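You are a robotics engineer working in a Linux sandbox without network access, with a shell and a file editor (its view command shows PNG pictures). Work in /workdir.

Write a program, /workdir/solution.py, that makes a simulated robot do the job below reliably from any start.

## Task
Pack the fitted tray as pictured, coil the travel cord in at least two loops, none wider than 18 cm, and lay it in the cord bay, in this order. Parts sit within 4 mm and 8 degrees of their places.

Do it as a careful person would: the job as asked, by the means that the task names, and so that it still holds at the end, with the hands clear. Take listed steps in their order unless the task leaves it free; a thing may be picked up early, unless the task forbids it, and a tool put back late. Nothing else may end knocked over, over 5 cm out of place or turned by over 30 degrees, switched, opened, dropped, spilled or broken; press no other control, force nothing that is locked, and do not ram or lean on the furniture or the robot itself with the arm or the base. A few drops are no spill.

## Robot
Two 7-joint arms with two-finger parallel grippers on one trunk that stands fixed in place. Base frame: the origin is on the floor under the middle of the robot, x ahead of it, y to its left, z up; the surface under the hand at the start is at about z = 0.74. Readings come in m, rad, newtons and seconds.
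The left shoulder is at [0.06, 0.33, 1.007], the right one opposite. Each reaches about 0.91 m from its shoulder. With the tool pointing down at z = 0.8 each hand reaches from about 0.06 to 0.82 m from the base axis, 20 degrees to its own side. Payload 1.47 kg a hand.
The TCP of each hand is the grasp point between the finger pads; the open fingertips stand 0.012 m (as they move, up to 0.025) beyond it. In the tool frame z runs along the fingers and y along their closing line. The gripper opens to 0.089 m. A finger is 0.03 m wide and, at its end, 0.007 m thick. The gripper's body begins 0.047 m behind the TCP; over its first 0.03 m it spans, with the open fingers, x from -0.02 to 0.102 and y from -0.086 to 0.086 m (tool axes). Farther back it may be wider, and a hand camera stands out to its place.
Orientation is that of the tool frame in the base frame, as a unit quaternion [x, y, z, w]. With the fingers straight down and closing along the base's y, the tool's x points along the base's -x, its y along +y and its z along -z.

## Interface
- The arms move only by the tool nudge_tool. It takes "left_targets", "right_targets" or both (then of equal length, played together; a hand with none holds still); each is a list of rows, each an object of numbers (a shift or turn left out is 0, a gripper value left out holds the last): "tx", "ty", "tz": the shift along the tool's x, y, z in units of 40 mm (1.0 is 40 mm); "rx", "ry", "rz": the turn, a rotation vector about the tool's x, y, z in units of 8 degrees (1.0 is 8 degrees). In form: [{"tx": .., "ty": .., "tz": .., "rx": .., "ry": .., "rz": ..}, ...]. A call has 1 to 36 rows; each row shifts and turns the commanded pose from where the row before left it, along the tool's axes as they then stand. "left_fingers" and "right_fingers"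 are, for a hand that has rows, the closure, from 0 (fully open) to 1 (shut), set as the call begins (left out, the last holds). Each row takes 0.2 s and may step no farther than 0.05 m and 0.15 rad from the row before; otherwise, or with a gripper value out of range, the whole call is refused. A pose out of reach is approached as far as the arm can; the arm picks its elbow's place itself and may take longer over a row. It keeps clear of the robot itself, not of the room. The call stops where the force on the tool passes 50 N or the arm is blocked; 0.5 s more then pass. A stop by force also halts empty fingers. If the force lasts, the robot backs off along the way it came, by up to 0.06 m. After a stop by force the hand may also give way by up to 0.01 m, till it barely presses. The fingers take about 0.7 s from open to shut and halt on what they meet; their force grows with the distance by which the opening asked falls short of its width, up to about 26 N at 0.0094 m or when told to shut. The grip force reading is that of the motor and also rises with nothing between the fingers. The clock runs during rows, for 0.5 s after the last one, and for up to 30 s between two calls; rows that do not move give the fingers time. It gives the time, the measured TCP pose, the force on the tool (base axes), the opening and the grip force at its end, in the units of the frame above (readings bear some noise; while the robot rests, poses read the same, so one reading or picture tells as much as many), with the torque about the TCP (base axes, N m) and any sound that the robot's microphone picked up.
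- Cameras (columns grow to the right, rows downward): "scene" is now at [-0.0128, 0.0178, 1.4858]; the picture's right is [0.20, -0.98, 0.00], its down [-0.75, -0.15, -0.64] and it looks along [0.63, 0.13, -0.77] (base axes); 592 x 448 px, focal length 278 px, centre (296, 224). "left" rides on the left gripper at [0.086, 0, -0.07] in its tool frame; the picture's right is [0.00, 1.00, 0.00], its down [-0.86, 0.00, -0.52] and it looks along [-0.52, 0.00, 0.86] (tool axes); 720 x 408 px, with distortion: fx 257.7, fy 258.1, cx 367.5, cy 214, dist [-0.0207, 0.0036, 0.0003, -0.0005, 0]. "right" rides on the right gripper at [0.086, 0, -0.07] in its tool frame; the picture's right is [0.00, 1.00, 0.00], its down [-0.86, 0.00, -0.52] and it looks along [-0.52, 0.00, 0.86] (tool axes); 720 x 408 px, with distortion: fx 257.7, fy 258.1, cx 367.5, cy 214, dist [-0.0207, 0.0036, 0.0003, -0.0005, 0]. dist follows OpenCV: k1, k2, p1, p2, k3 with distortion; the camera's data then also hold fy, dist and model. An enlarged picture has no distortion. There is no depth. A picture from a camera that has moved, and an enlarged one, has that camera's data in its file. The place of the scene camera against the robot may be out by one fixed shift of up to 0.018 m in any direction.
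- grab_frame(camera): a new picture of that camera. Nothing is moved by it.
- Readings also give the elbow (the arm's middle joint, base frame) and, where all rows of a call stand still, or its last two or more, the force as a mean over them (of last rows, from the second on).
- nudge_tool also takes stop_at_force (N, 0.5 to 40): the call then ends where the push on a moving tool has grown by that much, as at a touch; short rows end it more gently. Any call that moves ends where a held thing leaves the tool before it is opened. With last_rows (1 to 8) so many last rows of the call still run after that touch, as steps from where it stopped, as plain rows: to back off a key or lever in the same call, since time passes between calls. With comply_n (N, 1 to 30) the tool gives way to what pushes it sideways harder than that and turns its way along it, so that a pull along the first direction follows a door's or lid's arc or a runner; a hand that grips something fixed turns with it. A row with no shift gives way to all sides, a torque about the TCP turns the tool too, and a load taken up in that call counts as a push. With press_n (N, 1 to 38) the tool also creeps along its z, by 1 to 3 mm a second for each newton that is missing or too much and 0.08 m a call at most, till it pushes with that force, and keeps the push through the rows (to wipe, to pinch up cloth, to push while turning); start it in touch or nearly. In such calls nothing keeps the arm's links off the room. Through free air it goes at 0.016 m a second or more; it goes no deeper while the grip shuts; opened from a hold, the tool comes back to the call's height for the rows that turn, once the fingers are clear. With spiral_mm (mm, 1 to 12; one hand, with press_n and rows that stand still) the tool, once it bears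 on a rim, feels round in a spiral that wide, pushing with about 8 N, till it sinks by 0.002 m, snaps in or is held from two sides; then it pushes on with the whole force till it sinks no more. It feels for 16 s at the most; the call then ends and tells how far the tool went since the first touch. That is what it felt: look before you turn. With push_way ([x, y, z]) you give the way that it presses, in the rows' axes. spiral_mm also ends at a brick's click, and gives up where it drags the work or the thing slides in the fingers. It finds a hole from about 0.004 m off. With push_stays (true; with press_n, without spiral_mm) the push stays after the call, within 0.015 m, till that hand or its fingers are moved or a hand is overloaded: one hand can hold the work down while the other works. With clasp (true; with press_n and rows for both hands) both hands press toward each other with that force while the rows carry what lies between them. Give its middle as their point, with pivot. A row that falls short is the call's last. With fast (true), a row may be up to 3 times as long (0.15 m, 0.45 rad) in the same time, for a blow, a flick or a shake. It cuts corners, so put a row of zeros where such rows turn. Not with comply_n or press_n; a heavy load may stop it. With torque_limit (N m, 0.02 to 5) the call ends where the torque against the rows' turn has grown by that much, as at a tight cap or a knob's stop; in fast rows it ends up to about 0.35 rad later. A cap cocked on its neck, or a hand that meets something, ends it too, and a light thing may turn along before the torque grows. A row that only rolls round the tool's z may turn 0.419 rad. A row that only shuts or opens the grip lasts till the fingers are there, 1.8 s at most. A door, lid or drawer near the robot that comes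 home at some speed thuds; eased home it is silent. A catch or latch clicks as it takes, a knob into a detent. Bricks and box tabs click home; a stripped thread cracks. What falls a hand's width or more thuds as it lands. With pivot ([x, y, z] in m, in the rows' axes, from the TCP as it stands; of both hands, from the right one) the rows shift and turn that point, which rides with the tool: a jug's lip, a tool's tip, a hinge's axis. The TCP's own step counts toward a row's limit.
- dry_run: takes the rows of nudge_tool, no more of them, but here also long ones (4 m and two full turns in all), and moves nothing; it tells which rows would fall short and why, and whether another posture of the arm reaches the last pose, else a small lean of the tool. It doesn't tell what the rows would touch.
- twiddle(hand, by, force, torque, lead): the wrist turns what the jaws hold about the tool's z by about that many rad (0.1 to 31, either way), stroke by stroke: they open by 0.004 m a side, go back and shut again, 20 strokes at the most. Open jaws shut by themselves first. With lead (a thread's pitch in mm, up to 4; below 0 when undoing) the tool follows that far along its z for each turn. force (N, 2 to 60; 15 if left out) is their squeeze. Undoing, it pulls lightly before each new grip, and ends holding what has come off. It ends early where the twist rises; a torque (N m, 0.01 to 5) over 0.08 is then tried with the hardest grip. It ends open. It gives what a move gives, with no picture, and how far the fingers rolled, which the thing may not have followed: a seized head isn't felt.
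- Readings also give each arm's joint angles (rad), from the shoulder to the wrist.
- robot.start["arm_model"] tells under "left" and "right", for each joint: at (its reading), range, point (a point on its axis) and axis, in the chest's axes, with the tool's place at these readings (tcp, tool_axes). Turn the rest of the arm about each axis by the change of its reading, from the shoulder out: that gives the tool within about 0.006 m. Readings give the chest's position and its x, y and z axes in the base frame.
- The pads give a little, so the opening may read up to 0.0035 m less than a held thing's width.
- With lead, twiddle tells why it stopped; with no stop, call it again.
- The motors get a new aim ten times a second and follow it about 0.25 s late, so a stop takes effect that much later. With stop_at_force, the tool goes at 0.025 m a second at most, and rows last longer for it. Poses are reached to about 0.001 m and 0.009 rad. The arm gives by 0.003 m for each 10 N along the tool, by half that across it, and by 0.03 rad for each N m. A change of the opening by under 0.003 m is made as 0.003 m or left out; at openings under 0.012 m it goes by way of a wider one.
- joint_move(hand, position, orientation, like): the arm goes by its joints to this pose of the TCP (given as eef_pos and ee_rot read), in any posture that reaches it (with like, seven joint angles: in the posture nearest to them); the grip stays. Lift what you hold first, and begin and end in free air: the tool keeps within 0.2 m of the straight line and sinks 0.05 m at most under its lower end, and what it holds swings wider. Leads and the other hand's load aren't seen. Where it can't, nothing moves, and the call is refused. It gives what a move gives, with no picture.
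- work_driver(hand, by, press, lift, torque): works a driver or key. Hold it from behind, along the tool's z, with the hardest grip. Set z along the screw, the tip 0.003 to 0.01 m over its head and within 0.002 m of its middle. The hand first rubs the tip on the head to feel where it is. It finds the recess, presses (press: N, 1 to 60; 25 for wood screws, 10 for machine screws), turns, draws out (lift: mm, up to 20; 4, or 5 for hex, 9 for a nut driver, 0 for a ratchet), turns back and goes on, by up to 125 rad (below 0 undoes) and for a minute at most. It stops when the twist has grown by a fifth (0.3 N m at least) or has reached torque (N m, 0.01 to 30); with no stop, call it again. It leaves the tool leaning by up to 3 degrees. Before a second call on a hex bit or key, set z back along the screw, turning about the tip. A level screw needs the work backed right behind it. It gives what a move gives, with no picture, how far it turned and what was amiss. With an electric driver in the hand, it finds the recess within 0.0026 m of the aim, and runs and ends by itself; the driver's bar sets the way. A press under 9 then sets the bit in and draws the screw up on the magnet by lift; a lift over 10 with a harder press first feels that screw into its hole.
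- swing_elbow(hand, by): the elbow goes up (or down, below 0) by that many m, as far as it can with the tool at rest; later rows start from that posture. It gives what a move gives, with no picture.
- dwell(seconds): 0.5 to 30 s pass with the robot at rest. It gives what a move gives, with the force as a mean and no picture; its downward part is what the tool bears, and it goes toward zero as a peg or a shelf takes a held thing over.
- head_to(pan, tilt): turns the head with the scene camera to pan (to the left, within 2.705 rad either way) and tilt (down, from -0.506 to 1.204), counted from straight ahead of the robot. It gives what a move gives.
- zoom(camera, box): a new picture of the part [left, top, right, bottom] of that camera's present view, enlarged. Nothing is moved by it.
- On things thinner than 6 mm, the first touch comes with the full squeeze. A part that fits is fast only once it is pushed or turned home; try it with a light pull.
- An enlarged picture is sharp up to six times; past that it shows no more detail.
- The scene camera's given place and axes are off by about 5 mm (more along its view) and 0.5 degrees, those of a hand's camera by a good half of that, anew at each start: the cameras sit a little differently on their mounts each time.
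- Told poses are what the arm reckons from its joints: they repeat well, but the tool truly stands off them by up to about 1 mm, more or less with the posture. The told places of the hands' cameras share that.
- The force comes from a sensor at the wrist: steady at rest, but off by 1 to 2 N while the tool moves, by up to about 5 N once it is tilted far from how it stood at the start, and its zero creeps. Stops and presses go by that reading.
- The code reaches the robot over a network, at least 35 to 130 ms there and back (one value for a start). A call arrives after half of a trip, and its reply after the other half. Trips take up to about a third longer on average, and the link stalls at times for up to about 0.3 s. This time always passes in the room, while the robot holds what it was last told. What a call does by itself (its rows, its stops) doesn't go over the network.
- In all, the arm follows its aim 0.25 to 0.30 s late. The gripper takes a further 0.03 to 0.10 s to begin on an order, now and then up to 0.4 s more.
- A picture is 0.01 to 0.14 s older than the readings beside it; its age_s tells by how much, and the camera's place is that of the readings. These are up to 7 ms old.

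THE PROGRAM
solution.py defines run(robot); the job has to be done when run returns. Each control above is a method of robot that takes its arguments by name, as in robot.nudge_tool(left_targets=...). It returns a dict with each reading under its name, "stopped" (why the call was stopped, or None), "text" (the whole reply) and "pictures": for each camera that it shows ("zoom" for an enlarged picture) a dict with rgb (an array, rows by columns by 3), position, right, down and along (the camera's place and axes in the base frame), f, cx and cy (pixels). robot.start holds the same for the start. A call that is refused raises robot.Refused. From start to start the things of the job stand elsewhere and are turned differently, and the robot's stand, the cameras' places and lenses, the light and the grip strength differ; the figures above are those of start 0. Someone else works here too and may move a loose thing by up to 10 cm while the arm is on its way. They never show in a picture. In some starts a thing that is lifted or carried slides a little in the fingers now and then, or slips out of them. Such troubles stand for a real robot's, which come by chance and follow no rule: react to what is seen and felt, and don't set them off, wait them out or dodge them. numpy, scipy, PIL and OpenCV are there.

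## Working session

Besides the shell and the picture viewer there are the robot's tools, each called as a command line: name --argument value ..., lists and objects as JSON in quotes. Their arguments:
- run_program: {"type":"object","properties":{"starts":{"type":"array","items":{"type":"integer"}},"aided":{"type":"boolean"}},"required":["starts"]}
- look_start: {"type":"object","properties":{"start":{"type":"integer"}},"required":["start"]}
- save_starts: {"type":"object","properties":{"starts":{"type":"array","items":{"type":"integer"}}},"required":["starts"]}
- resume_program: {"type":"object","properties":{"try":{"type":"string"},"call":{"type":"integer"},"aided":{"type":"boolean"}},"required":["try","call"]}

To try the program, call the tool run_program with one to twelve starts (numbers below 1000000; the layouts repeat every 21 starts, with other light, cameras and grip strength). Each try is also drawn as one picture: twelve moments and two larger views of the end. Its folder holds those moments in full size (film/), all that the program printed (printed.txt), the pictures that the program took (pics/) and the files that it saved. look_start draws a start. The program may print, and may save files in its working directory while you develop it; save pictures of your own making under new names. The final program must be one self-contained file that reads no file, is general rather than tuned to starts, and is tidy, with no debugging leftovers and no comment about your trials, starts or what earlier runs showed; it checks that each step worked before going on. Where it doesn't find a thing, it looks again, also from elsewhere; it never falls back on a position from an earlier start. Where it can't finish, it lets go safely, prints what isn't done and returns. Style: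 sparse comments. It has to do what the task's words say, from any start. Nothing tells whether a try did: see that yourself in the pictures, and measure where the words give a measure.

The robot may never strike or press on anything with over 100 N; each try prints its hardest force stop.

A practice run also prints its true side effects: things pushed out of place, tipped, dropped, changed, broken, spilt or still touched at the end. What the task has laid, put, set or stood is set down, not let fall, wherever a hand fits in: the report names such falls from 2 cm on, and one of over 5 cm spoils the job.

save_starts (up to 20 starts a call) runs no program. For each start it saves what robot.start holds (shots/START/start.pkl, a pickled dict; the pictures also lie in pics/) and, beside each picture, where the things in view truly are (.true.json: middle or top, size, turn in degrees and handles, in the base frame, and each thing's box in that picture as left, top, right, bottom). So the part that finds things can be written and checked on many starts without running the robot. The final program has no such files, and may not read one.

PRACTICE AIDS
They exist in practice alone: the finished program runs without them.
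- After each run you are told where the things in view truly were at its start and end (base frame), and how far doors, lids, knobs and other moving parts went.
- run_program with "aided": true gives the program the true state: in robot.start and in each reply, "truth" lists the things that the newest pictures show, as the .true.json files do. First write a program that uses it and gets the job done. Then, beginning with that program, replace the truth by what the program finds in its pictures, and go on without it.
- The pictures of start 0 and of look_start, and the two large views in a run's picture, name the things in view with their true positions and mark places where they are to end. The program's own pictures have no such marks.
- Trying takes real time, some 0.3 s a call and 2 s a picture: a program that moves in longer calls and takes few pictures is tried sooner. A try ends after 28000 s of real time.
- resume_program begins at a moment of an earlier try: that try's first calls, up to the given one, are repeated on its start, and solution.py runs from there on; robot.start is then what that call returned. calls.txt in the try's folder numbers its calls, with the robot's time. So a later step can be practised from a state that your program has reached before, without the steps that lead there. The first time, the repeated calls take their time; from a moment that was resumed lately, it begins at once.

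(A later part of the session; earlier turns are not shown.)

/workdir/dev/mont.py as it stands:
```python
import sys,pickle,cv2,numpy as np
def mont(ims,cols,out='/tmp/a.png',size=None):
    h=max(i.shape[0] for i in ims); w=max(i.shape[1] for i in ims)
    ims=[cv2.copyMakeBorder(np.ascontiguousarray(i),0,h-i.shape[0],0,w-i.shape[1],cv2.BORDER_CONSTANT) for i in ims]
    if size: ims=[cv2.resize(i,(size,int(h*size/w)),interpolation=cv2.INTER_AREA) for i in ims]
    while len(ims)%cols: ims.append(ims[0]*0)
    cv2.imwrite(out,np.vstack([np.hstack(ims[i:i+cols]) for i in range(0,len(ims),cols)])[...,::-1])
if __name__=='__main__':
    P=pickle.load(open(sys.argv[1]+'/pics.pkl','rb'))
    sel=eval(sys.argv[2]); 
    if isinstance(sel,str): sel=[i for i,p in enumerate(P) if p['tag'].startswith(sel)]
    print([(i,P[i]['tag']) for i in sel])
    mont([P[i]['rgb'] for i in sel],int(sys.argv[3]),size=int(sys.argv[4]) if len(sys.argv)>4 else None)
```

run_program --starts '[37,38,39,40,42,43,44,45,46,47,48,49]' --aided true

```text
start 37: the program ran to its end; ended at 1110 s after 552 calls; force stops 1, the hardest at 50 N; side effects: none; picture: runs/056_start37/film.png
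truly, at the start (base frame, m): blue travel dryer middle [0.731, 0.403, 0.761], turned -92.0 degrees; diffuser bowl middle [0.849, -0.205, 0.768], turned -71.0 degrees; styling nozzle middle [0.407, -0.372, 0.767], turned -173.0 degrees; plug adapter middle [0.572, -0.27, 0.76], turned -60.0 degrees; heat spray middle [0.68, -0.224, 0.775], turned 29.0 degrees; round brush middle [0.759, -0.255, 0.755], turned -90.0 degrees; heat spray cap middle [0.812, -0.332, 0.752], turned 171.0 degrees; travel cord middle [0.511, 0.208, 0.743]; cord bay top [0.586, -0.038, 0.745], turned -90.0 degrees; fitted tray middle [0.625, 0.06, 0.762], turned -90.0 degrees; filter cap middle [0.5, -0.58, 0.752], turned -90.0 degrees; lint filter middle [0.5, -0.49, 0.749], turned -90.0 degrees
truly, at the end (base frame, m): blue travel dryer middle [0.609, 0.163, 0.781], turned -111.0 degrees; diffuser bowl middle [0.693, 0.115, 0.773], turned -72.0 degrees; styling nozzle middle [0.773, 0.217, 0.772], turned -90.0 degrees; plug adapter middle [0.773, 0.151, 0.765], turned -90.0 degrees; heat spray middle [0.772, 0.094, 0.78], turned 103.0 degrees; round brush middle [0.767, -0.031, 0.761], turned -90.0 degrees; heat spray cap middle [0.772, 0.094, 0.807], turned -176.0 degrees; travel cord middle [0.346, 0.038, 0.75]; cord bay top [0.642, -0.031, 0.745], turned -90.0 degrees; lint filter middle [0.5, -0.49, 0.749], turned -90.0 degrees; filter cap middle [0.5, -0.58, 0.752], turned -90.0 degrees; travel dryer plug middle [0.497, -0.298, 0.748], turned -119.0 degrees; motor carrier middle [0.6, -0.48, 0.752], turned -90.0 degrees; fan rotor middle [0.6, -0.58, 0.753], turned -90.0 degrees
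the dryer had to be put back
the dryer is nowhere to be seen
the dryer is nowhere to be seen
the dryer is nowhere to be seen
the dryer is nowhere to be seen
the dryer is nowhere to be seen
the dryer is nowhere to be seen
the dryer is nowhere to be seen
Stopped because the dryer is not in its place. Not done: dryer, cord

start 38: the program ran to its end; ended at 831 s after 470 calls; force stops 0; side effects: none; picture: runs/056_start38/film.png
truly, at the start (base frame, m): blue travel dryer middle [0.731, 0.453, 0.761], turned -92.0 degrees; diffuser bowl middle [0.651, -0.207, 0.768], turned -57.0 degrees; styling nozzle middle [0.547, -0.264, 0.767], turned -78.0 degrees; plug adapter middle [0.86, -0.163, 0.76], turned 63.0 degrees; heat spray middle [0.807, -0.328, 0.775], turned -85.0 degrees; round brush middle [0.749, -0.199, 0.755], turned -89.0 degrees; heat spray cap middle [0.518, -0.379, 0.752], turned -129.0 degrees; travel cord middle [0.511, 0.258, 0.743]; cord bay top [0.586, 0.012, 0.745], turned -90.0 degrees; fitted tray middle [0.625, 0.11, 0.762], turned -90.0 degrees; travel dryer plug middle [0.465, -0.223, 0.748], turned -180.0 degrees; lint filter middle [0.5, -0.44, 0.749], turned -90.0 degrees; motor carrier middle [0.6, -0.43, 0.752], turned -90.0 degrees; packing leaflet middle [0.869, 0.105, 0.873], turned -90.0 degrees
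truly, at the end (base frame, m): blue travel dryer middle [0.598, 0.197, 0.781], turned -87.0 degrees; diffuser bowl middle [0.637, 0.158, 0.773], turned -41.0 degrees; styling nozzle middle [0.717, 0.261, 0.772], turned -89.0 degrees; plug adapter middle [0.717, 0.196, 0.765], turned 91.0 degrees; heat spray middle [0.718, 0.138, 0.78], turned -55.0 degrees; round brush middle [0.712, 0.014, 0.761], turned -90.0 degrees; heat spray cap middle [0.718, 0.138, 0.807], turned -128.0 degrees; travel cord middle [0.582, 0.008, 0.753]; cord bay top [0.589, 0.012, 0.745], turned -89.0 degrees; lint filter middle [0.5, -0.44, 0.749], turned -90.0 degrees; filter cap middle [0.5, -0.53, 0.752], turned -90.0 degrees; motor carrier middle [0.6, -0.43, 0.752], turned -90.0 degrees; fan rotor middle [0.6, -0.53, 0.753], turned -90.0 degrees
The tray is packed and the cord is coiled in its bay.

start 39: the program ran to its end; ended at 1055 s after 597 calls; force stops 0; side effects: none; picture: runs/056_start39/film.png
truly, at the start (base frame, m): blue travel dryer middle [0.731, 0.403, 0.761], turned -92.0 degrees; diffuser bowl middle [0.864, -0.241, 0.768], turned -20.0 degrees; styling nozzle middle [0.707, -0.404, 0.767], turned -14.0 degrees; plug adapter middle [0.602, -0.345, 0.76], turned -95.0 degrees; heat spray middle [0.657, -0.293, 0.775], turned -138.0 degrees; round brush middle [0.741, -0.271, 0.755], turned -81.0 degrees; heat spray cap middle [0.499, -0.358, 0.752], turned -131.0 degrees; travel cord middle [0.511, 0.207, 0.743]; cord bay top [0.586, -0.038, 0.745], turned -90.0 degrees; travel dryer plug middle [0.464, -0.273, 0.748], turned -180.0 degrees; lint filter middle [0.5, -0.49, 0.749], turned -90.0 degrees; motor carrier middle [0.6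, -0.48, 0.752], turned -90.0 degrees; filter cap middle [0.5, -0.58, 0.752], turned -90.0 degrees; mica sleeve middle [0.7, -0.49, 0.771], turned -90.0 degrees; fan rotor middle [0.6, -0.58, 0.753], turned -90.0 degrees; heater coil middle [0.7, -0.58, 0.769], turned -90.0 degrees
truly, at the end (base frame, m): blue travel dryer middle [0.598, 0.147, 0.781], turned -88.0 degrees; diffuser bowl middle [0.637, 0.108, 0.773], turned 10.0 degrees; styling nozzle middle [0.717, 0.211, 0.772], turned -91.0 degrees; plug adapter middle [0.717, 0.146, 0.765], turned -90.0 degrees; heat spray middle [0.716, 0.089, 0.78], turned -139.0 degrees; round brush middle [0.714, -0.034, 0.761], turned -89.0 degrees; heat spray cap middle [0.716, 0.089, 0.807], turned -99.0 degrees; travel cord middle [0.581, -0.035, 0.753]; cord bay top [0.589, -0.038, 0.745], turned -90.0 degrees; lint filter middle [0.5, -0.49, 0.749], turned -90.0 degrees; filter cap middle [0.5, -0.58, 0.752], turned -90.0 degrees; motor carrier middle [0.6, -0.48, 0.752], turned -90.0 degrees; fan rotor middle [0.6, -0.58, 0.753], turned -90.0 degrees
joint_move was refused: it found no way there; nothing moved
The tray is packed and the cord is coiled in its bay.

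start 40: the program ran to its end; ended at 728 s after 432 calls; force stops 0; side effects: none; picture: runs/056_start40/film.png
truly, at the start (base frame, m): blue travel dryer middle [0.781, 0.403, 0.761], turned -92.0 degrees; diffuser bowl middle [0.713, -0.306, 0.768], turned -70.0 degrees; styling nozzle middle [0.658, -0.203, 0.767], turned -78.0 degrees; plug adapter middle [0.882, -0.173, 0.76], turned -18.0 degrees; heat spray middle [0.595, -0.349, 0.775], turned 21.0 degrees; round brush middle [0.83, -0.287, 0.755], turned -105.0 degrees; heat spray cap middle [0.754, -0.433, 0.752], turned 81.0 degrees; travel cord middle [0.561, 0.208, 0.743]; cord bay top [0.636, -0.038, 0.745], turned -90.0 degrees; travel dryer plug middle [0.515, -0.273, 0.748], turned -180.0 degrees; lint filter middle [0.55, -0.49, 0.749], turned -90.0 degrees; motor carrier middle [0.65, -0.48, 0.752], turned -90.0 degrees; mica sleeve middle [0.75, -0.49, 0.771], turned -90.0 degrees; filter cap middle [0.55, -0.58, 0.752], turned -90.0 degrees; fan rotor middle [0.65, -0.58, 0.753], turned -90.0 degrees; heater coil middle [0.75, -0.58, 0.769], turned -90.0 degrees
truly, at the end (base frame, m): blue travel dryer middle [0.781, 0.403, 0.761], turned -92.0 degrees; diffuser bowl middle [0.686, 0.109, 0.773], turned -56.0 degrees; styling nozzle middle [0.766, 0.211, 0.772], turned -89.0 degrees; plug adapter middle [0.766, 0.146, 0.765], turned -89.0 degrees; heat spray middle [0.767, 0.089, 0.78], turned 22.0 degrees; round brush middle [0.83, -0.287, 0.755], turned -105.0 degrees; heat spray cap middle [0.58, -0.2, 0.754], turned -134.0 degrees; travel cord middle [0.561, 0.208, 0.743]; cord bay top [0.636, -0.037, 0.745], turned -90.0 degrees; lint filter middle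 [0.55, -0.49, 0.749], turned -90.0 degrees; travel dryer plug middle [0.515, -0.273, 0.748], turned -180.0 degrees; filter cap middle [0.55, -0.58, 0.752], turned -90.0 degrees
the grip on the cap is wrong
Stopped because the cap is not in its place. Not done: cap, brush, dryer, cord

start 42: the program ran to its end; ended at 651 s after 363 calls; force stops 0; side effects: none; picture: runs/056_start42/film.png
truly, at the start (base frame, m): blue travel dryer middle [0.731, 0.453, 0.761], turned -92.0 degrees; diffuser bowl middle [0.6, -0.26, 0.768], turned -70.0 degrees; styling nozzle middle [0.854, -0.149, 0.767], turned 129.0 degrees; plug adapter middle [0.645, -0.136, 0.76], turned -63.0 degrees; heat spray middle [0.748, -0.352, 0.775], turned 129.0 degrees; round brush middle [0.758, -0.195, 0.755], turned -85.0 degrees; heat spray cap middle [0.511, -0.308, 0.752], turned -66.0 degrees; travel cord middle [0.511, 0.258, 0.743]; cord bay top [0.586, 0.012, 0.745], turned -90.0 degrees; fitted tray middle [0.625, 0.11, 0.762], turned -90.0 degrees; filter cap middle [0.5, -0.53, 0.752], turned -90.0 degrees; lint filter middle [0.5, -0.44, 0.749], turned -90.0 degrees; outlet grille middle [0.495, -0.85, 0.749], turned -90.0 degrees; fan rotor middle [0.6, -0.53, 0.753], turned -90.0 degrees
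truly, at the end (base frame, m): blue travel dryer middle [0.721, 0.467, 0.761], turned -112.0 degrees; diffuser bowl middle [0.6, 0.235, 0.773], turned -45.0 degrees; styling nozzle middle [0.666, 0.347, 0.772], turned 98.0 degrees; plug adapter middle [0.675, 0.282, 0.765], turned -82.0 degrees; heat spray middle [0.683, 0.226, 0.78], turned -148.0 degrees; round brush middle [0.711, 0.011, 0.778], turned -89.0 degrees; heat spray cap middle [0.683, 0.226, 0.807], turned -41.0 degrees; travel cord middle [0.476, 0.272, 0.743]; cord bay top [0.571, 0.085, 0.745], turned -82.0 degrees; lint filter middle [0.5, -0.44, 0.749], turned -90.0 degrees; filter cap middle [0.5, -0.53, 0.752], turned -90.0 degrees; travel dryer plug middle [0.465, -0.223, 0.748], turned -180.0 degrees; motor carrier middle [0.6, -0.43, 0.752], turned -90.0 degrees; fan rotor middle [0.6, -0.53, 0.753], turned -90.0 degrees; fitted tray middle [0.596, 0.187, 0.762], turned -82.0 degrees
the brush cannot be reached
the brush cannot be reached
the brush cannot be reached
the brush cannot be reached
the brush cannot be reached
the brush cannot be reached
the brush cannot be reached
the brush cannot be reached
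Stopped because the brush is not in its place. Not done: brush, dryer, cord

start 43: the program ran to its end; ended at 626 s after 334 calls; force stops 4, the hardest at 53 N; side effects: none; picture: runs/056_start43/film.png
truly, at the start (base frame, m): blue travel dryer middle [0.731, 0.453, 0.761], turned -92.0 degrees; diffuser bowl middle [0.622, -0.186, 0.768], turned -131.0 degrees; styling nozzle middle [0.857, -0.168, 0.767], turned 81.0 degrees; plug adapter middle [0.474, -0.304, 0.76], turned -165.0 degrees; heat spray middle [0.68, -0.355, 0.775], turned -170.0 degrees; round brush middle [0.755, -0.218, 0.755], turned -90.0 degrees; heat spray cap middle [0.633, -0.273, 0.752], turned 91.0 degrees; travel cord middle [0.511, 0.258, 0.743]; cord bay top [0.586, 0.012, 0.745], turned -90.0 degrees; filter cap middle [0.5, -0.53, 0.752], turned -90.0 degrees; lint filter middle [0.5, -0.44, 0.749], turned -90.0 degrees; outlet grille middle [0.495, -0.85, 0.749], turned -90.0 degrees; fan rotor middle [0.6, -0.53, 0.753], turned -90.0 degrees; fitted tray middle [0.625, 0.11, 0.762], turned -90.0 degrees; motor carrier middle [0.6, -0.43, 0.752], turned -90.0 degrees
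truly, at the end (base frame, m): blue travel dryer middle [0.768, 0.32, 0.787], turned -77.0 degrees; diffuser bowl middle [0.693, 0.181, 0.773], turned -120.0 degrees; styling nozzle middle [0.773, 0.282, 0.772], turned 91.0 degrees; plug adapter middle [0.773, 0.217, 0.765], turned -90.0 degrees; heat spray middle [0.773, 0.16, 0.78], turned -106.0 degrees; round brush middle [0.769, 0.037, 0.761], turned -89.0 degrees; heat spray cap middle [0.773, 0.16, 0.807], turned 140.0 degrees; travel cord middle [0.49, 0.123, 0.761]; cord bay top [0.643, 0.034, 0.745], turned -90.0 degrees; lint filter middle [0.5, -0.44, 0.749], turned -90.0 degrees; filter cap middle [0.5, -0.53, 0.752], turned -90.0 degrees; travel dryer plug middle [0.5, -0.261, 0.748], turned -117.0 degrees; motor carrier middle [0.6, -0.43, 0.752], turned -90.0 degrees; fan rotor middle [0.6, -0.53, 0.753], turned -90.0 degrees
the dryer had to be put back
the dryer had to be put back
the dryer had to be put back
the dryer had to be put back
the dryer cannot be reached
the dryer cannot be reached
the dryer cannot be reached
the dryer cannot be reached
the dryer cannot be reached
Stopped because the dryer is not in its place. Not done: dryer, cord

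start 44: the program ran to its end; ended at 657 s after 355 calls; force stops 0; side effects: none; picture: runs/056_start44/film.png
truly, at the start (base frame, m): blue travel dryer middle [0.731, 0.403, 0.761], turned -92.0 degrees; diffuser bowl middle [0.557, -0.265, 0.768], turned -88.0 degrees; styling nozzle middle [0.661, -0.195, 0.767], turned -99.0 degrees; plug adapter middle [0.889, -0.184, 0.76], turned 78.0 degrees; heat spray middle [0.707, -0.405, 0.775], turned -59.0 degrees; round brush middle [0.737, -0.246, 0.755], turned -88.0 degrees; heat spray cap middle [0.797, -0.196, 0.752], turned 58.0 degrees; travel cord middle [0.511, 0.208, 0.743]; cord bay top [0.586, -0.038, 0.745], turned -90.0 degrees; travel dryer plug middle [0.465, -0.273, 0.748], turned -180.0 degrees; fitted tray middle [0.625, 0.06, 0.762], turned -90.0 degrees; lint filter middle [0.5, -0.49, 0.749], turned -90.0 degrees
truly, at the end (base frame, m): blue travel dryer middle [0.596, 0.147, 0.781], turned -89.0 degrees; diffuser bowl middle [0.636, 0.107, 0.773], turned -88.0 degrees; styling nozzle middle [0.716, 0.208, 0.772], turned -90.0 degrees; plug adapter middle [0.716, 0.144, 0.765], turned 90.0 degrees; heat spray middle [0.716, 0.087, 0.78], turned 31.0 degrees; round brush middle [0.709, -0.038, 0.76], turned -90.0 degrees; heat spray cap middle [0.716, 0.087, 0.807], turned 73.0 degrees; travel cord middle [0.345, 0.009, 0.749]; cord bay top [0.586, -0.039, 0.745], turned -90.0 degrees; lint filter middle [0.5, -0.49, 0.749], turned -90.0 degrees; filter cap middle [0.5, -0.58, 0.752], turned -90.0 degrees; travel dryer plug middle [0.506, -0.291, 0.748], turned -121.0 degrees; motor carrier middle [0.6, -0.48, 0.752], turned -90.0 degrees; fan rotor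 middle [0.6, -0.58, 0.753], turned -90.0 degrees
the plug has been moved
the plug has been moved
the plug has been moved
the grip on the plug is wrong
the plug has been moved
Stopped because the cord could not be coiled. Not done: cord

start 45: the program ran to its end; ended at 866 s after 451 calls; force stops 3, the hardest at 82 N; side effects: none; picture: runs/056_start45/film.png
truly, at the start (base frame, m): blue travel dryer middle [0.781, 0.403, 0.761], turned -92.0 degrees; diffuser bowl middle [0.731, -0.362, 0.768], turned 95.0 degrees; styling nozzle middle [0.595, -0.205, 0.767], turned -115.0 degrees; plug adapter middle [0.934, -0.312, 0.76], turned 179.0 degrees; heat spray middle [0.594, -0.291, 0.775], turned -167.0 degrees; round brush middle [0.814, -0.281, 0.755], turned -91.0 degrees; heat spray cap middle [0.565, -0.367, 0.752], turned 139.0 degrees; travel cord middle [0.561, 0.208, 0.743]; cord bay top [0.636, -0.038, 0.745], turned -90.0 degrees; travel dryer plug middle [0.515, -0.273, 0.748], turned -180.0 degrees; fitted tray middle [0.675, 0.06, 0.762], turned -90.0 degrees; lint filter middle [0.55, -0.49, 0.749], turned -90.0 degrees; motor carrier middle [0.65, -0.48, 0.752], turned -90.0 degrees
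truly, at the end (base frame, m): blue travel dryer middle [0.802, 0.295, 0.789], turned -81.0 degrees; diffuser bowl middle [0.743, 0.157, 0.773], turned 94.0 degrees; styling nozzle middle [0.823, 0.259, 0.772], turned -88.0 degrees; plug adapter middle [0.822, 0.194, 0.765], turned -90.0 degrees; heat spray middle [0.823, 0.138, 0.78], turned 150.0 degrees; round brush middle [0.819, 0.014, 0.761], turned -90.0 degrees; heat spray cap middle [0.823, 0.138, 0.807], turned 142.0 degrees; travel cord middle [0.524, 0.108, 0.761]; cord bay top [0.693, 0.011, 0.745], turned -90.0 degrees; lint filter middle [0.55, -0.49, 0.749], turned -90.0 degrees; travel dryer plug middle [0.52, -0.303, 0.748], turned -130.0 degrees; filter cap middle [0.55, -0.58, 0.752], turned -90.0 degrees
the dryer had to be put back
the dryer had to be put back
the dryer had to be put back
the dryer has been moved
the dryer is nowhere to be seen
the dryer is nowhere to be seen
the dryer is nowhere to be seen
the dryer is nowhere to be seen
the dryer is nowhere to be seen
Stopped because the dryer is not in its place. Not done: dryer, cord

start 46: the program ran to its end; ended at 601 s after 351 calls; force stops 1, the hardest at 58 N; side effects: none; picture: runs/056_start46/film.png
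truly, at the start (base frame, m): blue travel dryer middle [0.781, 0.403, 0.761], turned -92.0 degrees; diffuser bowl middle [0.88, -0.361, 0.768], turned -34.0 degrees; styling nozzle middle [0.568, -0.386, 0.767], turned -30.0 degrees; plug adapter middle [0.682, -0.306, 0.76], turned -17.0 degrees; heat spray middle [0.744, -0.415, 0.775], turned -62.0 degrees; round brush middle [0.748, -0.27, 0.755], turned -91.0 degrees; heat spray cap middle [0.588, -0.256, 0.752], turned -99.0 degrees; travel cord middle [0.561, 0.208, 0.743]; cord bay top [0.636, -0.038, 0.745], turned -90.0 degrees; travel dryer plug middle [0.515, -0.273, 0.748], turned -180.0 degrees; fitted tray middle [0.675, 0.06, 0.762], turned -90.0 degrees; lint filter middle [0.55, -0.49, 0.749], turned -90.0 degrees
truly, at the end (base frame, m): blue travel dryer middle [0.638, 0.151, 0.774], turned -116.0 degrees; diffuser bowl middle [0.743, 0.104, 0.773], turned -4.0 degrees; styling nozzle middle [0.822, 0.207, 0.772], turned -91.0 degrees; plug adapter middle [0.823, 0.142, 0.765], turned -89.0 degrees; heat spray middle [0.823, 0.085, 0.78], turned -77.0 degrees; round brush middle [0.818, -0.04, 0.761], turned -89.0 degrees; heat spray cap middle [0.823, 0.085, 0.807], turned -99.0 degrees; travel cord middle [0.369, 0.028, 0.745]; cord bay top [0.693, -0.041, 0.745], turned -90.0 degrees; lint filter middle [0.55, -0.49, 0.749], turned -90.0 degrees; travel dryer plug middle [0.532, -0.293, 0.748], turned -116.0 degrees; filter cap middle [0.55, -0.58, 0.752], turned -90.0 degrees
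the dryer had to be put back
 File "solution.py", line 445, in gather
    offsets = find_edges(image, uv, normals, reach * max(1, view.scale(from_tray(x, UP * RIM)) / 800), True)
  File "solution.py", line 312, in find_edges
    profile = sample(image, uv[:, None] + steps[:, None] * normals[:, None])
  File "solution.py", line 290, in sample
    values = cv2.remap(image, grid, None, cv2.INTER_LINEAR, borderMode=cv2.BORDER_CONSTANT,
                       borderValue=(outside,) * 4)
cv2.error: OpenCV(4.12.0) /io/opencv/modules/imgproc/src/imgwarp.cpp:1703: error: (-215:Assertion failed) !_map1.empty() in function 'remap'

start 47: the program ran to its end; ended at 815 s after 467 calls; force stops 0; side effects: none; picture: runs/056_start47/film.png
truly, at the start (base frame, m): blue travel dryer middle [0.781, 0.403, 0.761], turned -92.0 degrees; diffuser bowl middle [0.768, -0.321, 0.768], turned 85.0 degrees; styling nozzle middle [0.672, -0.244, 0.767], turned -92.0 degrees; plug adapter middle [0.589, -0.185, 0.76], turned -22.0 degrees; heat spray middle [0.655, -0.326, 0.775], turned 130.0 degrees; round brush middle [0.869, -0.265, 0.755], turned -75.0 degrees; heat spray cap middle [0.419, -0.399, 0.752], turned -164.0 degrees; travel cord middle [0.561, 0.208, 0.743]; cord bay top [0.636, -0.038, 0.745], turned -90.0 degrees; travel dryer plug middle [0.515, -0.273, 0.748], turned -180.0 degrees; lint filter middle [0.55, -0.49, 0.749], turned -90.0 degrees; fitted tray middle [0.675, 0.06, 0.762], turned -90.0 degrees
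truly, at the end (base frame, m): blue travel dryer middle [0.646, 0.15, 0.781], turned -88.0 degrees; diffuser bowl middle [0.684, 0.11, 0.773], turned 100.0 degrees; styling nozzle middle [0.764, 0.213, 0.772], turned -89.0 degrees; plug adapter middle [0.764, 0.148, 0.765], turned -89.0 degrees; heat spray middle [0.765, 0.091, 0.78], turned 146.0 degrees; round brush middle [0.761, -0.031, 0.76], turned -89.0 degrees; heat spray cap middle [0.765, 0.091, 0.807], turned -133.0 degrees; travel cord middle [0.627, -0.047, 0.754]; cord bay top [0.636, -0.036, 0.745], turned -90.0 degrees; lint filter middle [0.55, -0.49, 0.749], turned -90.0 degrees; filter cap middle [0.55, -0.58, 0.752], turned -90.0 degrees
The tray is packed and the cord is coiled in its bay.

start 48: the program ran to its end; ended at 444 s after 247 calls; force stops 0; side effects: none; picture: runs/056_start48/film.png
truly, at the start (base frame, m): blue travel dryer middle [0.731, 0.453, 0.761], turned -92.0 degrees; diffuser bowl middle [0.549, -0.151, 0.768], turned -70.0 degrees; styling nozzle middle [0.921, -0.183, 0.767], turned -130.0 degrees; plug adapter middle [0.396, -0.276, 0.76], turned 6.0 degrees; heat spray middle [0.603, -0.252, 0.775], turned 179.0 degrees; round brush middle [0.754, -0.233, 0.755], turned -89.0 degrees; heat spray cap middle [0.623, -0.361, 0.752], turned -149.0 degrees; travel cord middle [0.511, 0.258, 0.743]; cord bay top [0.586, 0.012, 0.745], turned -90.0 degrees; fitted tray middle [0.625, 0.11, 0.762], turned -90.0 degrees; filter cap middle [0.5, -0.53, 0.752], turned -90.0 degrees; lint filter middle [0.5, -0.44, 0.749], turned -90.0 degrees; outlet grille middle [0.495, -0.85, 0.749], turned -90.0 degrees; fan rotor middle [0.6, -0.53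, 0.753], turned -90.0 degrees; travel dryer plug middle [0.465, -0.223, 0.748], turned -180.0 degrees; motor carrier middle [0.6, -0.43, 0.752], turned -90.0 degrees
truly, at the end (base frame, m): blue travel dryer middle [0.731, 0.453, 0.761], turned -92.0 degrees; diffuser bowl middle [0.636, 0.158, 0.773], turned -70.0 degrees; styling nozzle middle [0.586, 0.012, 0.772], turned -120.0 degrees; plug adapter middle [0.396, -0.276, 0.76], turned 6.0 degrees; heat spray middle [0.603, -0.252, 0.775], turned 179.0 degrees; round brush middle [0.754, -0.233, 0.755], turned -89.0 degrees; heat spray cap middle [0.623, -0.361, 0.752], turned -149.0 degrees; travel cord middle [0.511, 0.258, 0.743]; cord bay top [0.586, 0.012, 0.745], turned -90.0 degrees; lint filter middle [0.5, -0.44, 0.749], turned -90.0 degrees; filter cap middle [0.5, -0.53, 0.752], turned -90.0 degrees; travel dryer plug middle [0.465, -0.223, 0.748], turned -180.0 degrees; motor carrier middle [0.6, -0.43, 0.752], turned -90.0 degrees; fan rotor middle [0.6, -0.53, 0.753], turned -90.0 degrees
there is no way for the nozzle
there is no way for the nozzle
there is no way for the nozzle
there is no way for the nozzle
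there is no way for the nozzle
there is no way for the nozzle
there is no way for the nozzle
there is no way for the nozzle
Stopped because the nozzle is not in its place. Not done: nozzle, adapter, spray, cap, brush, dryer, cord

start 49: the program ran to its end; ended at 1032 s after 572 calls; force stops 0; side effects: none; picture: runs/056_start49/film.png
truly, at the start (base frame, m): blue travel dryer middle [0.731, 0.453, 0.761], turned -92.0 degrees; diffuser bowl middle [0.67, -0.222, 0.768], turned -88.0 degrees; styling nozzle middle [0.897, -0.21, 0.767], turned 29.0 degrees; plug adapter middle [0.424, -0.366, 0.76], turned -84.0 degrees; heat spray middle [0.534, -0.162, 0.775], turned -32.0 degrees; round brush middle [0.768, -0.198, 0.755], turned -91.0 degrees; heat spray cap middle [0.403, -0.157, 0.752], turned -163.0 degrees; travel cord middle [0.511, 0.258, 0.743]; cord bay top [0.586, 0.012, 0.745], turned -90.0 degrees; travel dryer plug middle [0.465, -0.223, 0.748], turned -180.0 degrees; motor carrier middle [0.6, -0.43, 0.752], turned -90.0 degrees; fitted tray middle [0.625, 0.11, 0.762], turned -90.0 degrees; lint filter middle [0.5, -0.44, 0.749], turned -90.0 degrees; mica sleeve middle [0.7, -0.44, 0.771], turned -90.0 degrees; fan rotor middle [0.6, -0.53, 0.753], turned -90.0 degrees; filter cap middle [0.5, -0.53, 0.752], turned -90.0 degrees
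truly, at the end (base frame, m): blue travel dryer middle [0.6, 0.191, 0.781], turned -87.0 degrees; diffuser bowl middle [0.64, 0.151, 0.773], turned -72.0 degrees; styling nozzle middle [0.717, 0.255, 0.772], turned 92.0 degrees; plug adapter middle [0.72, 0.19, 0.765], turned -89.0 degrees; heat spray middle [0.721, 0.133, 0.78], turned -32.0 degrees; round brush middle [0.718, 0.007, 0.761], turned -89.0 degrees; heat spray cap middle [0.721, 0.133, 0.807], turned -164.0 degrees; travel cord middle [0.594, -0.017, 0.767]; cord bay top [0.594, 0.004, 0.745], turned -89.0 degrees; lint filter middle [0.5, -0.44, 0.749], turned -90.0 degrees; filter cap middle [0.5, -0.53, 0.752], turned -90.0 degrees; motor carrier middle [0.6, -0.43, 0.752], turned -90.0 degrees; fan rotor middle [0.6, -0.53, 0.753], turned -90.0 degrees
the adapter cannot be reached
the grip on the adapter is wrong
the adapter cannot be reached
the grip on the adapter is wrong
Stopped because a strand still lies on the bay's wall. Not done: cord
```

```bash
cd /workdir && for s in 37 43 46; do echo "== $s"; grep -n -A14 "plan dryer" runs/056_start$s/log.txt | head -24 | cut -c1-220; done; diff -r dev/src_0950 dev/src | grep -v '^[<>]' | grep diff
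```

```text
== 37
119:plan dryer left 0.12 tilt 16 spin 1 [0.5138 0.1998 0.781 ] #78
120-confirm dryer [0.5 1.8 0. ] -0.4 0.74 0.91 #79
121-gripped dryer left 0.036 0.0357 [0.1616 0.6162 0.2322] 21.9 #79
122-first [ 1.  -0.9 -1.7] [-0.     -0.2234 -0.    ] 0.53 #80
123-SLID dryer stopped in row 28 .. the force on the tool passed its limit at 50 0.0368 #80
124-search dryer [0.6533 0.4216 0.782 ] [ 0.18 -0.2   0.96] [0.7  0.23 0.66] #82
125-examined dryer [0.712  0.4042 0.7671] [ 0.18 -0.2   0.96] [[0.741, 0.389, 0.768], 98, -79.0] #82
126-seated? dryer [143.3 235.3 -13.9] 11.8 #82
127:plan dryer left 0.7 tilt 16 spin -12 [0.5138 0.1998 0.781 ] #82
128-confirm dryer [-0.4  1.8  0. ] -0.5 0.74 0.81 #83
129-gripped dryer left 0.0356 0.0357 [ 0.134  -0.1385  0.4322] 21.9 #83
130-first [ 0.4 -0.  -3.1] [-0.  5.  0.] 0.4 #84
131-carried lift 0.053 0.0356 [0.8 0.1 0.9] #84
132-second [ 0.1 -0.3  3. ] [0.  2.5 0. ] 0.24 #85
133-down [-1.2 -0.7 13.4] [-0.1  1.  -1.1] #85
134-down [ 3.5 -0.4 14.7] [ 0.5  0.8 -2.4] #85
135-down [ 1.3  2.7 15.2] [ 0.8  0.8 -2.8] #85
136-down [-1.5  2.3 19. ] [ 0.5  1.1 -2.6] #85
137-down [-3.5 -0.3 15.9] [ 0.4  0.8 -2.9] #85
138-down [-1.  -2.1 19.8] [ 0.3  1.  -2.6] #85
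139-down [ 1.5 -2.2 14.1] [-0.1  1.2 -1.1] #85
140-down [ 0.1 -0.3 17.7] [ 0.1  1.  -2.3] #85
141-refit tray [57.   5.6 -5.4] 0.75 #90
== 43
109:plan dryer left 0.13 tilt 16 spin 1 [0.5146 0.2491 0.781 ] #73
110-confirm dryer [0.3 2.9 0. ] -0.7 0.73 0.92 #74
111-gripped dryer left 0.0361 0.0357 [-0.6714  0.5829  0.0322] 22.6 #74
112-first [ 1.3 -0.3 -1.5] [ 0.      0.8406 -0.    ] 0.56 #75
113-SLID dryer stopped in row 28 .. the force on the tool passed its limit at 50 0.0389 #75
114-search dryer [0.6465 0.4641 0.7858] [ 0.17 -0.05  0.98] [0.67 0.19 0.71] #77
115-examined dryer [0.7039 0.4406 0.7749] [ 0.17 -0.05  0.98] [[0.732, 0.424, 0.769], 98, -83.0] #77
116-seated? dryer [134.5 222.4  -6.1] 7.2 #77
117:plan dryer left 0.11 tilt 10 spin -7 [0.5146 0.2491 0.781 ] #77
118-confirm dryer [-0.1521 -0.2678  0.    ] 0.1 0.75 0.96 #78
119-gripped dryer left 0.0361 0.0357 [-0.3457  0.2706 -0.7716] 22.8 #78
120-first [-0.399   0.3973  0.4228] [ 0.  -1.2 -0. ] 0.52 #79
121-SLID dryer stopped in row 28 .. the force on the tool passed its limit at 51 0.0367 #79
122-search dryer [0.6522 0.4215 0.7848] [0.14 0.07 0.99] [0.61 0.27 0.7 ] #81
123-examined dryer [0.7117 0.402  0.7777] [0.14 0.07 0.99] [[0.741, 0.387, 0.775], 98, -78.0] #81
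124-seated? dryer [142.2 183.8  -3.3] 11.6 #81
125:plan dryer left 0.11 tilt 9 spin -12 [0.5146 0.2491 0.781 ] #81
126-confirm dryer [-0.6536 -0.9658  0.    ] 0.2 0.75 0.93 #82
127-gripped dryer left 0.0361 0.0357 [ 0.0444 -0.6153 -0.0795] 22.8 #82
128-first [-0.3  0.7  1. ] [-0.     -0.7217 -0.    ] 0.52 #83
129-SLID dryer stopped in row 29 .. the force on the tool passed its limit at 50 0.0361 #83
130-search dryer [0.6573 0.3752 0.7849] [0.08 0.22 0.97] [0.59 0.08 0.33 0.67 0.04] #86
131-examined dryer [0.7194 0.365  0.7821] [0.08 0.22 0.97] [[0.75, 0.355, 0.782], 98, -69.0] #86
132-seated? dryer [149.9 146.9   1.1] 20.4 #86
== 46
130:plan dryer left 0.56 tilt 14 spin 1 [0.5643 0.1993 0.781 ] #83
131-confirm dryer [-0.2 -1.1  0. ] 0.0 0.74 0.96 #84
132-gripped dryer left 0.0356 0.0357 [-0.4691 -0.4407 -0.2513] 21.2 #84
133-first [-0.8728 -0.4678  0.7088] [-0.     -0.2146  0.    ] 0.6 #85
134-SLID dryer stopped in row 29 .. the force on the tool passed its limit at 58 0.0356 #85
135-search dryer [0.6999 0.4425 0.782 ] [ 0.13 -0.24  0.96] [0.7  0.65 0.64] #87
136-examined dryer [0.7529 0.4119 0.7671] [ 0.13 -0.24  0.96] [[0.778, 0.391, 0.761], 98, -93.0] #87
137-seated? dryer [133.7 243.3 -13.9] -1.7 #87
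138:plan dryer left 0.56 tilt 14 spin 2 [0.5643 0.1993 0.781 ] #87
139-confirm dryer [0.124  0.0999 0.    ] 0.0 0.74 0.92 #88
140-gripped dryer left 0.0361 0.0357 [0.8242 0.2766 0.7487] 22.0 #88
141-first [ 0.6 -1.3 -1.1] [-0. -1.  0.] 0.5 #89
142-carried lift 0.053 0.0361 [ 0.4 -0.7 -3.3] #89
143-second [-0.3826 -0.0074 -0.3282] [ 0.     -0.1362 -0.    ] 0.51 #90
144-down [ 0.5 -0.5 22.8] [ 0.  -0.6 -1.3] #90
145-down [ 2.7  0.5 21.8] [ 0.2 -0.6 -1. ] #90
146-down [ 1.6  2.4 21.7] [ 0.5 -0.4 -1.3] #90
147-down [-1.3  2.7 21.6] [ 0.2 -0.7 -1.5] #90
148-down [-3.1 -0.1 20.7] [ 0.  -0.5 -1.7] #90
149-down [-0.8 -2.6 21.4] [ 0.8 -0.5 -2.1] #90
150-down [ 0.8 -2.7 22. ] [ 0.5 -0.6 -1.9] #90
151-down [-2.6  0.5 21. ] [ 0.3 -0.6 -1.5] #90
diff -r dev/src_0950/20_view.py dev/src/20_view.py
diff -r dev/src_0950/50_room.py dev/src/50_room.py
diff -r dev/src_0950/57_look.py dev/src/57_look.py
diff -r dev/src_0950/60_trace.py dev/src/60_trace.py
diff -r dev/src_0950/62_coil.py dev/src/62_coil.py
diff -r dev/src_0950/90_main.py dev/src/90_main.py
```

View /workdir/runs/056_start43/film.png

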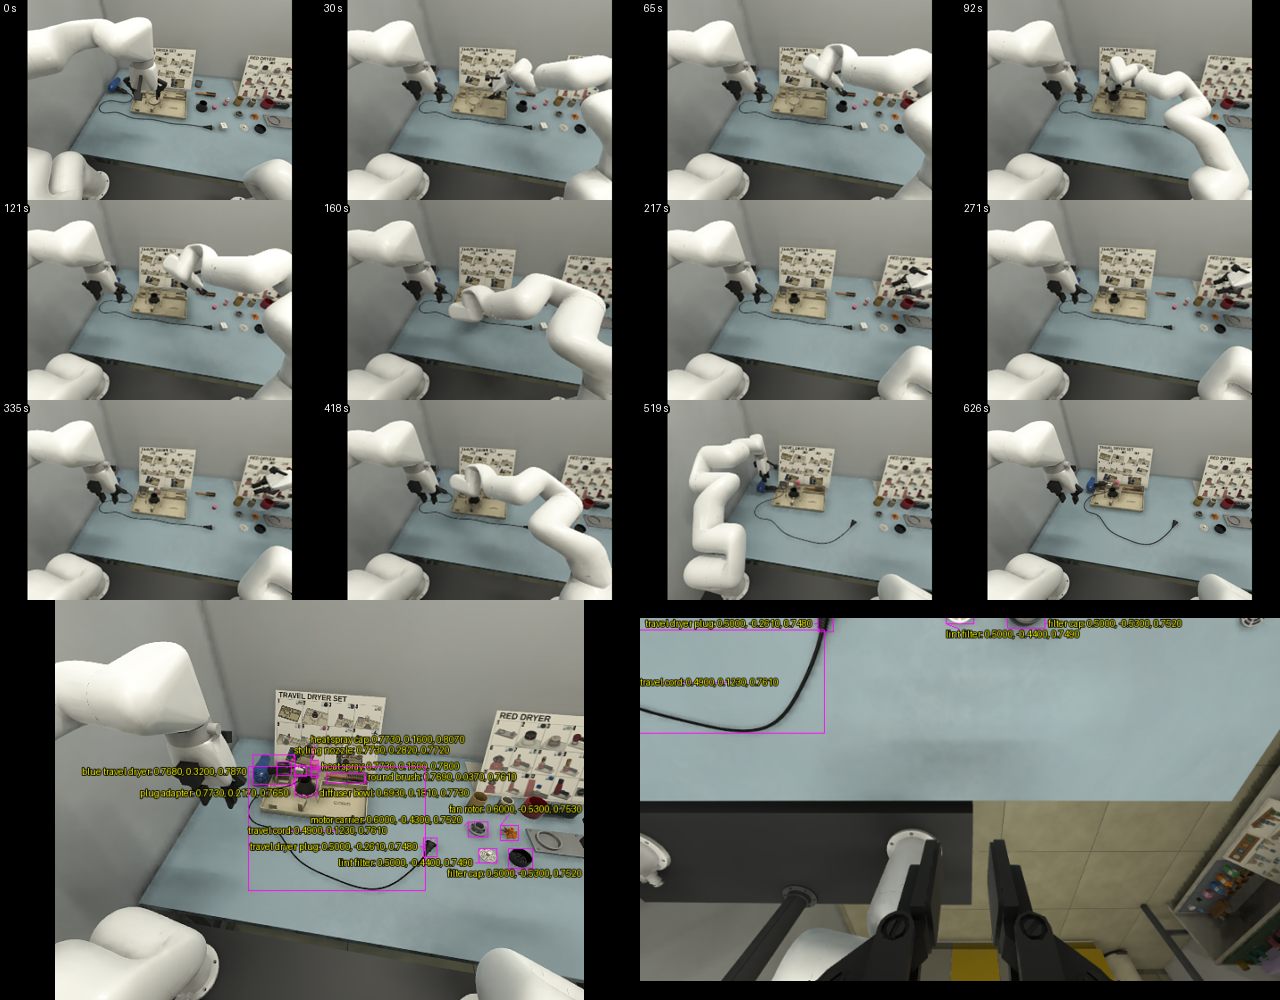

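```bash
cd /workdir && diff dev/src_0950/50_room.py dev/src/50_room.py; diff dev/src_0950/57_look.py dev/src/57_look.py; diff dev/src_0950/20_view.py dev/src/20_view.py; grep -n "tray_pieces" dev/src/*.py; sed -n 1,45p dev/src/35_tray.py; for s in runs/055_start*; do grep -h -A5 "plan dryer" $s/log.txt | grep -E "carried|SLID"; done
```

```text
84a85,87
>     def tray_pieces(self):
>         return [from_tray(self.tray, box_points(b[:2], b[2:4], b[4:]) / 1000) + TABLE * UP for b in TRAY_BLOCKS]
> 
109c112
<         stamp(heights, [from_tray(self.tray, box_points(b[:2], b[2:4], b[4:]) / 1000) + TABLE * UP for b in TRAY_BLOCKS])
---
>         stamp(heights, self.tray_pieces())
128c128,131
<         tray, share = fit_tray(views, room.tray, hidden, reaches=(3.9, 3, 2, 1.5))
---
>         tray, share = room.tray, 0
>         for shift in np.r_[[vec(0, 0, 0)], box_points((-0.004, 0.004), (-0.004, 0.004), [0])]:
>             if share < 0.8:
>                 tray, share = max((tray, share), fit_tray(views, room.tray + shift, hidden, reaches=(3.9, 3, 2, 1.5)), key=lambda fit: fit[1])
22a23,30
> def hand_pieces(gap):
>     """The same for the whole hand with its camera."""
>     ring = yawed(np.arange(12) * np.pi / 6)[:, :, 0]
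>     palm = np.r_[box_points((-0.02, 0.02), (-0.04, 0.04), [-0.047]), 0.046 * ring - 0.125 * UP, 0.046 * ring - 0.2 * UP]
>     bracket = np.r_[box_points((0.08, 0.095), (-0.007, 0.007), [-0.085]), box_points([0.03], (-0.007, 0.007), (-0.11, -0.125))]
>     return [*gripper_pieces(gap), palm, bracket, box_points((0.075, 0.105), (-0.016, 0.016), (-0.065, -0.095))]
> 
> 
dev/src/50_room.py:85:    def tray_pieces(self):
dev/src/50_room.py:112:        stamp(heights, self.tray_pieces())
dev/src/62_coil.py:145:        if Relief(stamp(np.zeros_like(self.room.seen), self.room.tray_pieces())).hand(p, R, gap, 0) < -0.002:
# ---------------------------------------------------------------- the tray

TRAY_HALF = vec(0.125, 0.188)
RING_TOP = TABLE + 0.0175
RINGS = {"nozzle": (0.090, 0.150, 0.0282), "spray": (0.090, 0.028, 0.0167), "diffuser": (0.010, 0.048, 0.0427)}
RING_WALL = 0.0024


def tray_edges(eye, inner):
    """Points on the tray's level edges, and their bright-to-dark directions, in its own frame."""
    edges = []

    def line(a, b, z, way):
        points = np.linspace([*a, z], [*b, z], int(np.linalg.norm(np.subtract(a, b)) / 0.006))
        edges.append(np.c_[points, np.tile([*way, 0], (len(points), 1))])

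    for way in vec([1, 0], [-1, 0], [0, 1], [0, -1]):
        side = way[::-1] * (TRAY_HALF - 0.015)
        z = RIM if inner or eye[:2] @ way < np.abs(way) @ TRAY_HALF else TABLE
        line(way * TRAY_HALF - side, way * TRAY_HALF + side, z, way)
        if inner:
            middle, side = vec(0.090, 0.085) + way * [0.0211, 0.0242], way[::-1] * 0.017
            line(middle - side, middle + side, RING_TOP, way)
    if inner:
        for sign in (-1, 1):
            line((0.0452 + sign * 0.0018, -0.17), (0.0452 + sign * 0.0018, -0.02), RIM, (sign, 0))
            line((-0.045, -0.0102 + sign * 0.0018), (0.035, -0.0102 + sign * 0.0018), RIM, (0, sign))
        for x, y, radius in RINGS.values():
            ways = yawed(np.arange(0, 2 * np.pi, 0.005 / radius))[:, :, 0]
            edges.append(np.c_[vec(x, y, RING_TOP) + radius * ways, -ways])
            edges.append(np.c_[vec(x, y, RING_TOP) + (radius + RING_WALL) * ways, ways])
    return np.split(np.concatenate(edges), 2, axis=1)


def from_tray(tray, points):
    return points @ yawed(tray[2]).T + [tray[0], tray[1], 0]


def to_tray(tray, points):
    return (points - [tray[0], tray[1], 0]) @ yawed(tray[2])


def warmth(image):
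    return np.log((image[..., 0] + 4) / (image[..., 2] + 4))

carried lift 0.057 0.036 [ 0.2 -0.6 -2.8] #80
carried lift 0.054 0.036 [-0.6  0.4 -2.9] #85
carried lift 0.058 0.036 [-0.3 -0.1 -2.8] #86
carried lift 0.054 0.036 [ 0.5 -0.4 -3.7] #80
carried lift 0.054 0.036 [-0.3  0.2 -3.5] #90
carried lift 0.055 0.0361 [ 0.1 -0.3 -3.4] #75
carried lift 0.054 0.036 [-0.1  0.2 -3.2] #75
carried lift 0.057 0.0357 [ 0.2 -0.6 -2.7] #90
carried lift 0.057 0.036 [-0.2  0.3 -2.9] #85
carried lift 0.057 0.036 [-0.5 -0.2 -2.9] #75
carried lift 0.054 0.036 [ 0.5  0.  -3.6] #85
carried lift 0.055 0.036 [ 0.1 -0.1 -3.5] #80
```

```bash
cd /workdir && ls runs/055_start25 runs/056_start43; ls runs/056_start43/film; grep -n "" runs/056_start43/calls.txt | sed -n '255,285p' | cut -c1-260
```

```text
runs/055_start25:
calls.txt
film
film.png
log.txt
pics
pics.pkl
printed.txt
room.pkl
solution.py
trace_a0.npy
trace_a1.npy
trace_a2.npy
trace_a3.npy
trace_c0.npy
trace_z0.npy

runs/056_start43:
calls.txt
film
film.png
log.txt
pics
pics.pkl
printed.txt
room.pkl
solution.py
00_0s.png
01_30s.png
02_65s.png
03_92s.png
04_121s.png
05_160s.png
06_217s.png
07_271s.png
08_335s.png
09_418s.png
10_519s.png
11_626s.png
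255:255 457.2 s nudge_tool
256:256 459.2 s nudge_tool
257:257 460.3 s joint_move
258:258 460.4 s zoom
259:259 466.3 s joint_move
260:260 466.3 s zoom
261:261 471.5 s nudge_tool
262:262 477.1 s joint_move
263:263 479.1 s nudge_tool
264:264 480.6 s nudge_tool
265:265 480.7 s zoom
266:266 481.8 s nudge_tool
267:267 484.8 s nudge_tool
268:268 485.8 s nudge_tool
269:269 486.0 s zoom
270:270 492.8 s nudge_tool
271:271 498.6 s nudge_tool
272:272 500.1 s nudge_tool
273:273 501.1 s nudge_tool
274:274 502.5 s nudge_tool
275:275 503.8 s joint_move
276:276 503.9 s zoom
277:277 509.8 s joint_move
278:278 509.9 s zoom
279:279 519.0 s joint_move
280:280 520.6 s nudge_tool
281:281 522.2 s nudge_tool
282:282 522.3 s zoom
283:283 523.3 s nudge_tool
284:284 526.3 s nudge_tool
285:285 527.3 s nudge_tool
```

```bash
cd /workdir && diff runs/055_start25/solution.py runs/056_start43/solution.py | grep -n "^[0-9]" | head -40; diff runs/055_start25/solution.py runs/056_start43/solution.py | sed -n 1,60p | cut -c1-200; sed -n 1,60p dev/lib.py
```

```text
1:239a240,247
10:821a830,832
14:846c857
18:1066c1077,1080
25:1436,1440c1450,1455
38:1443c1458
42:1448,1449c1463
47:1451,1452c1465,1466
53:1456c1470,1474
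61:1458c1476
65:1460c1478
69:1465c1483,1484
74:1474c1493
78:1477,1478c1496,1497
84:1489c1508
88:1496a1516,1524
98:1520,1522c1548,1554
110:1526c1558
114:1561a1594
116:1580a1614
118:1586,1587c1620,1622
125:1589c1624,1625
130:1602,1605c1638,1649
148:1607c1651,1653
154:1609c1655
158:1612,1616c1658,1659
167:1617a1661
169:1636a1681,1682
172:1698,1704c1744,1755
193:1720c1771
197:1726c1777
201:1728c1779
205:1744,1745c1795,1797
212:1755c1807
216:1760,1761c1812,1813
222:1765c1817
226:1767,1768c1819,1820
232:1773a1826
234:1776c1829
238:1782c1835,1836
239a240,247
> def hand_pieces(gap):
>     """The same for the whole hand with its camera."""
>     ring = yawed(np.arange(12) * np.pi / 6)[:, :, 0]
>     palm = np.r_[box_points((-0.02, 0.02), (-0.04, 0.04), [-0.047]), 0.046 * ring - 0.125 * UP, 0.046 * ring - 0.2 * UP]
>     bracket = np.r_[box_points((0.08, 0.095), (-0.007, 0.007), [-0.085]), box_points([0.03], (-0.007, 0.007), (-0.11, -0.125))]
>     return [*gripper_pieces(gap), palm, bracket, box_points((0.075, 0.105), (-0.016, 0.016), (-0.065, -0.095))]
> 
> 
821a830,832
>     def tray_pieces(self):
>         return [from_tray(self.tray, box_points(b[:2], b[2:4], b[4:]) / 1000) + TABLE * UP for b in TRAY_BLOCKS]
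> 
846c857
<         stamp(heights, [from_tray(self.tray, box_points(b[:2], b[2:4], b[4:]) / 1000) + TABLE * UP for b in TRAY_BLOCKS])
---
>         stamp(heights, self.tray_pieces())
1066c1077,1080
<         tray, share = fit_tray(views, room.tray, hidden, reaches=(3.9, 3, 2, 1.5))
---
>         tray, share = room.tray, 0
>         for shift in np.r_[[vec(0, 0, 0)], box_points((-0.004, 0.004), (-0.004, 0.004), [0])]:
>             if share < 0.8:
>                 tray, share = max((tray, share), fit_tray(views, room.tray + shift, hidden, reaches=(3.9, 3, 2, 1.5)), key=lambda fit: fit[1])
1436,1440c1450,1455
< # A search's breadth, the price of a bend, the sharpest bend, the price of height, and its box in the tray's frame.
< Search = collections.namedtuple("Search", "beam stiffness bends weight box")
< LOOSE = Search(1200, 2.0, 4, 3.5, vec((-0.5, -0.9, 0), (0.3, 0.5, 0.79)))
< LIFTED = Search(2500, 2.0, 4, 0.5, vec((-0.5, -0.9, 0), (0.3, 0.5, 0.815)))
< COILED = Search(1200, 0.8, 6, 0.5, vec((-0.16, -0.22, 0), (0.065, 0.01, 0.795)))
---
> # A search's breadth and grain, the usual bend, the price of height, the grey that counts as black,
> # the worth of a broad black patch, and its box in the tray's frame.
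> Search = collections.namedtuple("Search", "beam grain curl weight dark patch box")
> LOOSE = Search(1200, vec(2, 2, 3, 150, 150) / 1000, 0, 3.5, 0.36, UNSEEN, vec((-0.5, -0.9, 0), (0.3, 0.5, 0.79)))
> LIFTED = LOOSE._replace(beam=2500, weight=0.2, box=vec((-0.5, -0.9, 0), (0.3, 0.5, 0.83)))
> COILED = Search(3000, vec(2.5, 2.5, 5, 180, 300) / 1000, 0.15, 2.0, 0.3, 0.6, vec((-0.16, -0.22, 0), (0.065, 0.01, 0.8)))
1443c1458
< def cord_evidence(view):
---
> def cord_evidence(view, search, hidden):
1448,1449c1463
<     level = np.median(grey)
<     black = np.clip((0.72 - grey / level) / 0.36, 0, 1)
---
>     black = np.clip(2 - grey / np.median(grey) / search.dark, 0, 1)
1451,1452c1465,1466
<     evidence = black * np.maximum(thin, UNSEEN)
<     evidence[view.gripper()] = UNSEEN
---
>     evidence = black * np.maximum(thin, search.patch)
>     evidence[view.gripper() | view.cover(hidden)] = UNSEEN
1456c1470,1474
< def trace_cord(views, root, way, tray, search, length=CORD_LENGTH):
---
> def doubt(seen):
>     return 3 * ((1 - seen) ** 2).mean(0)
> 
> 
> def trace_cord(views, maps, root, way, tray, search, length):
import glob as _g, os as _o
for _f in sorted(_g.glob('/workdir/dev/src/*.py')): exec(compile(open(_f).read(), _f, 'exec'))
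import pickle, time, sys
from mont import mont
np.set_printoptions(precision=4, suppress=True, linewidth=200)
def load(run, tag=None):
    d = sorted(_g.glob(f'/workdir/runs/{run}*'))[0]; out = []
    for p in pickle.load(open(d + '/pics.pkl', 'rb')):
        if 'mount' in p and (tag is None or p['tag'] == tag):
            v = View(p, p['tcp'], p['gap'], p['mount'], p.get('tint')); v.raw = p; v.tag = p['tag']; out.append(v)
    return out
def dots(v, X, col=(255, 0, 0), im=None, r=1.2):
    im = np.ascontiguousarray(v.raw['rgb']).copy() if im is None else im
    for u in v.project(np.reshape(X, (-1, 3))):
        if np.abs(u).max() < 5e3: cv2.circle(im, tuple(np.round(u * 16).astype(int)), int(r * 16), col, -1, cv2.LINE_AA, 4)
    return im
def fakestart():
    return pickle.load(open('/workdir/shots/0/start.pkl', 'rb'))
def log(*a): pass
```

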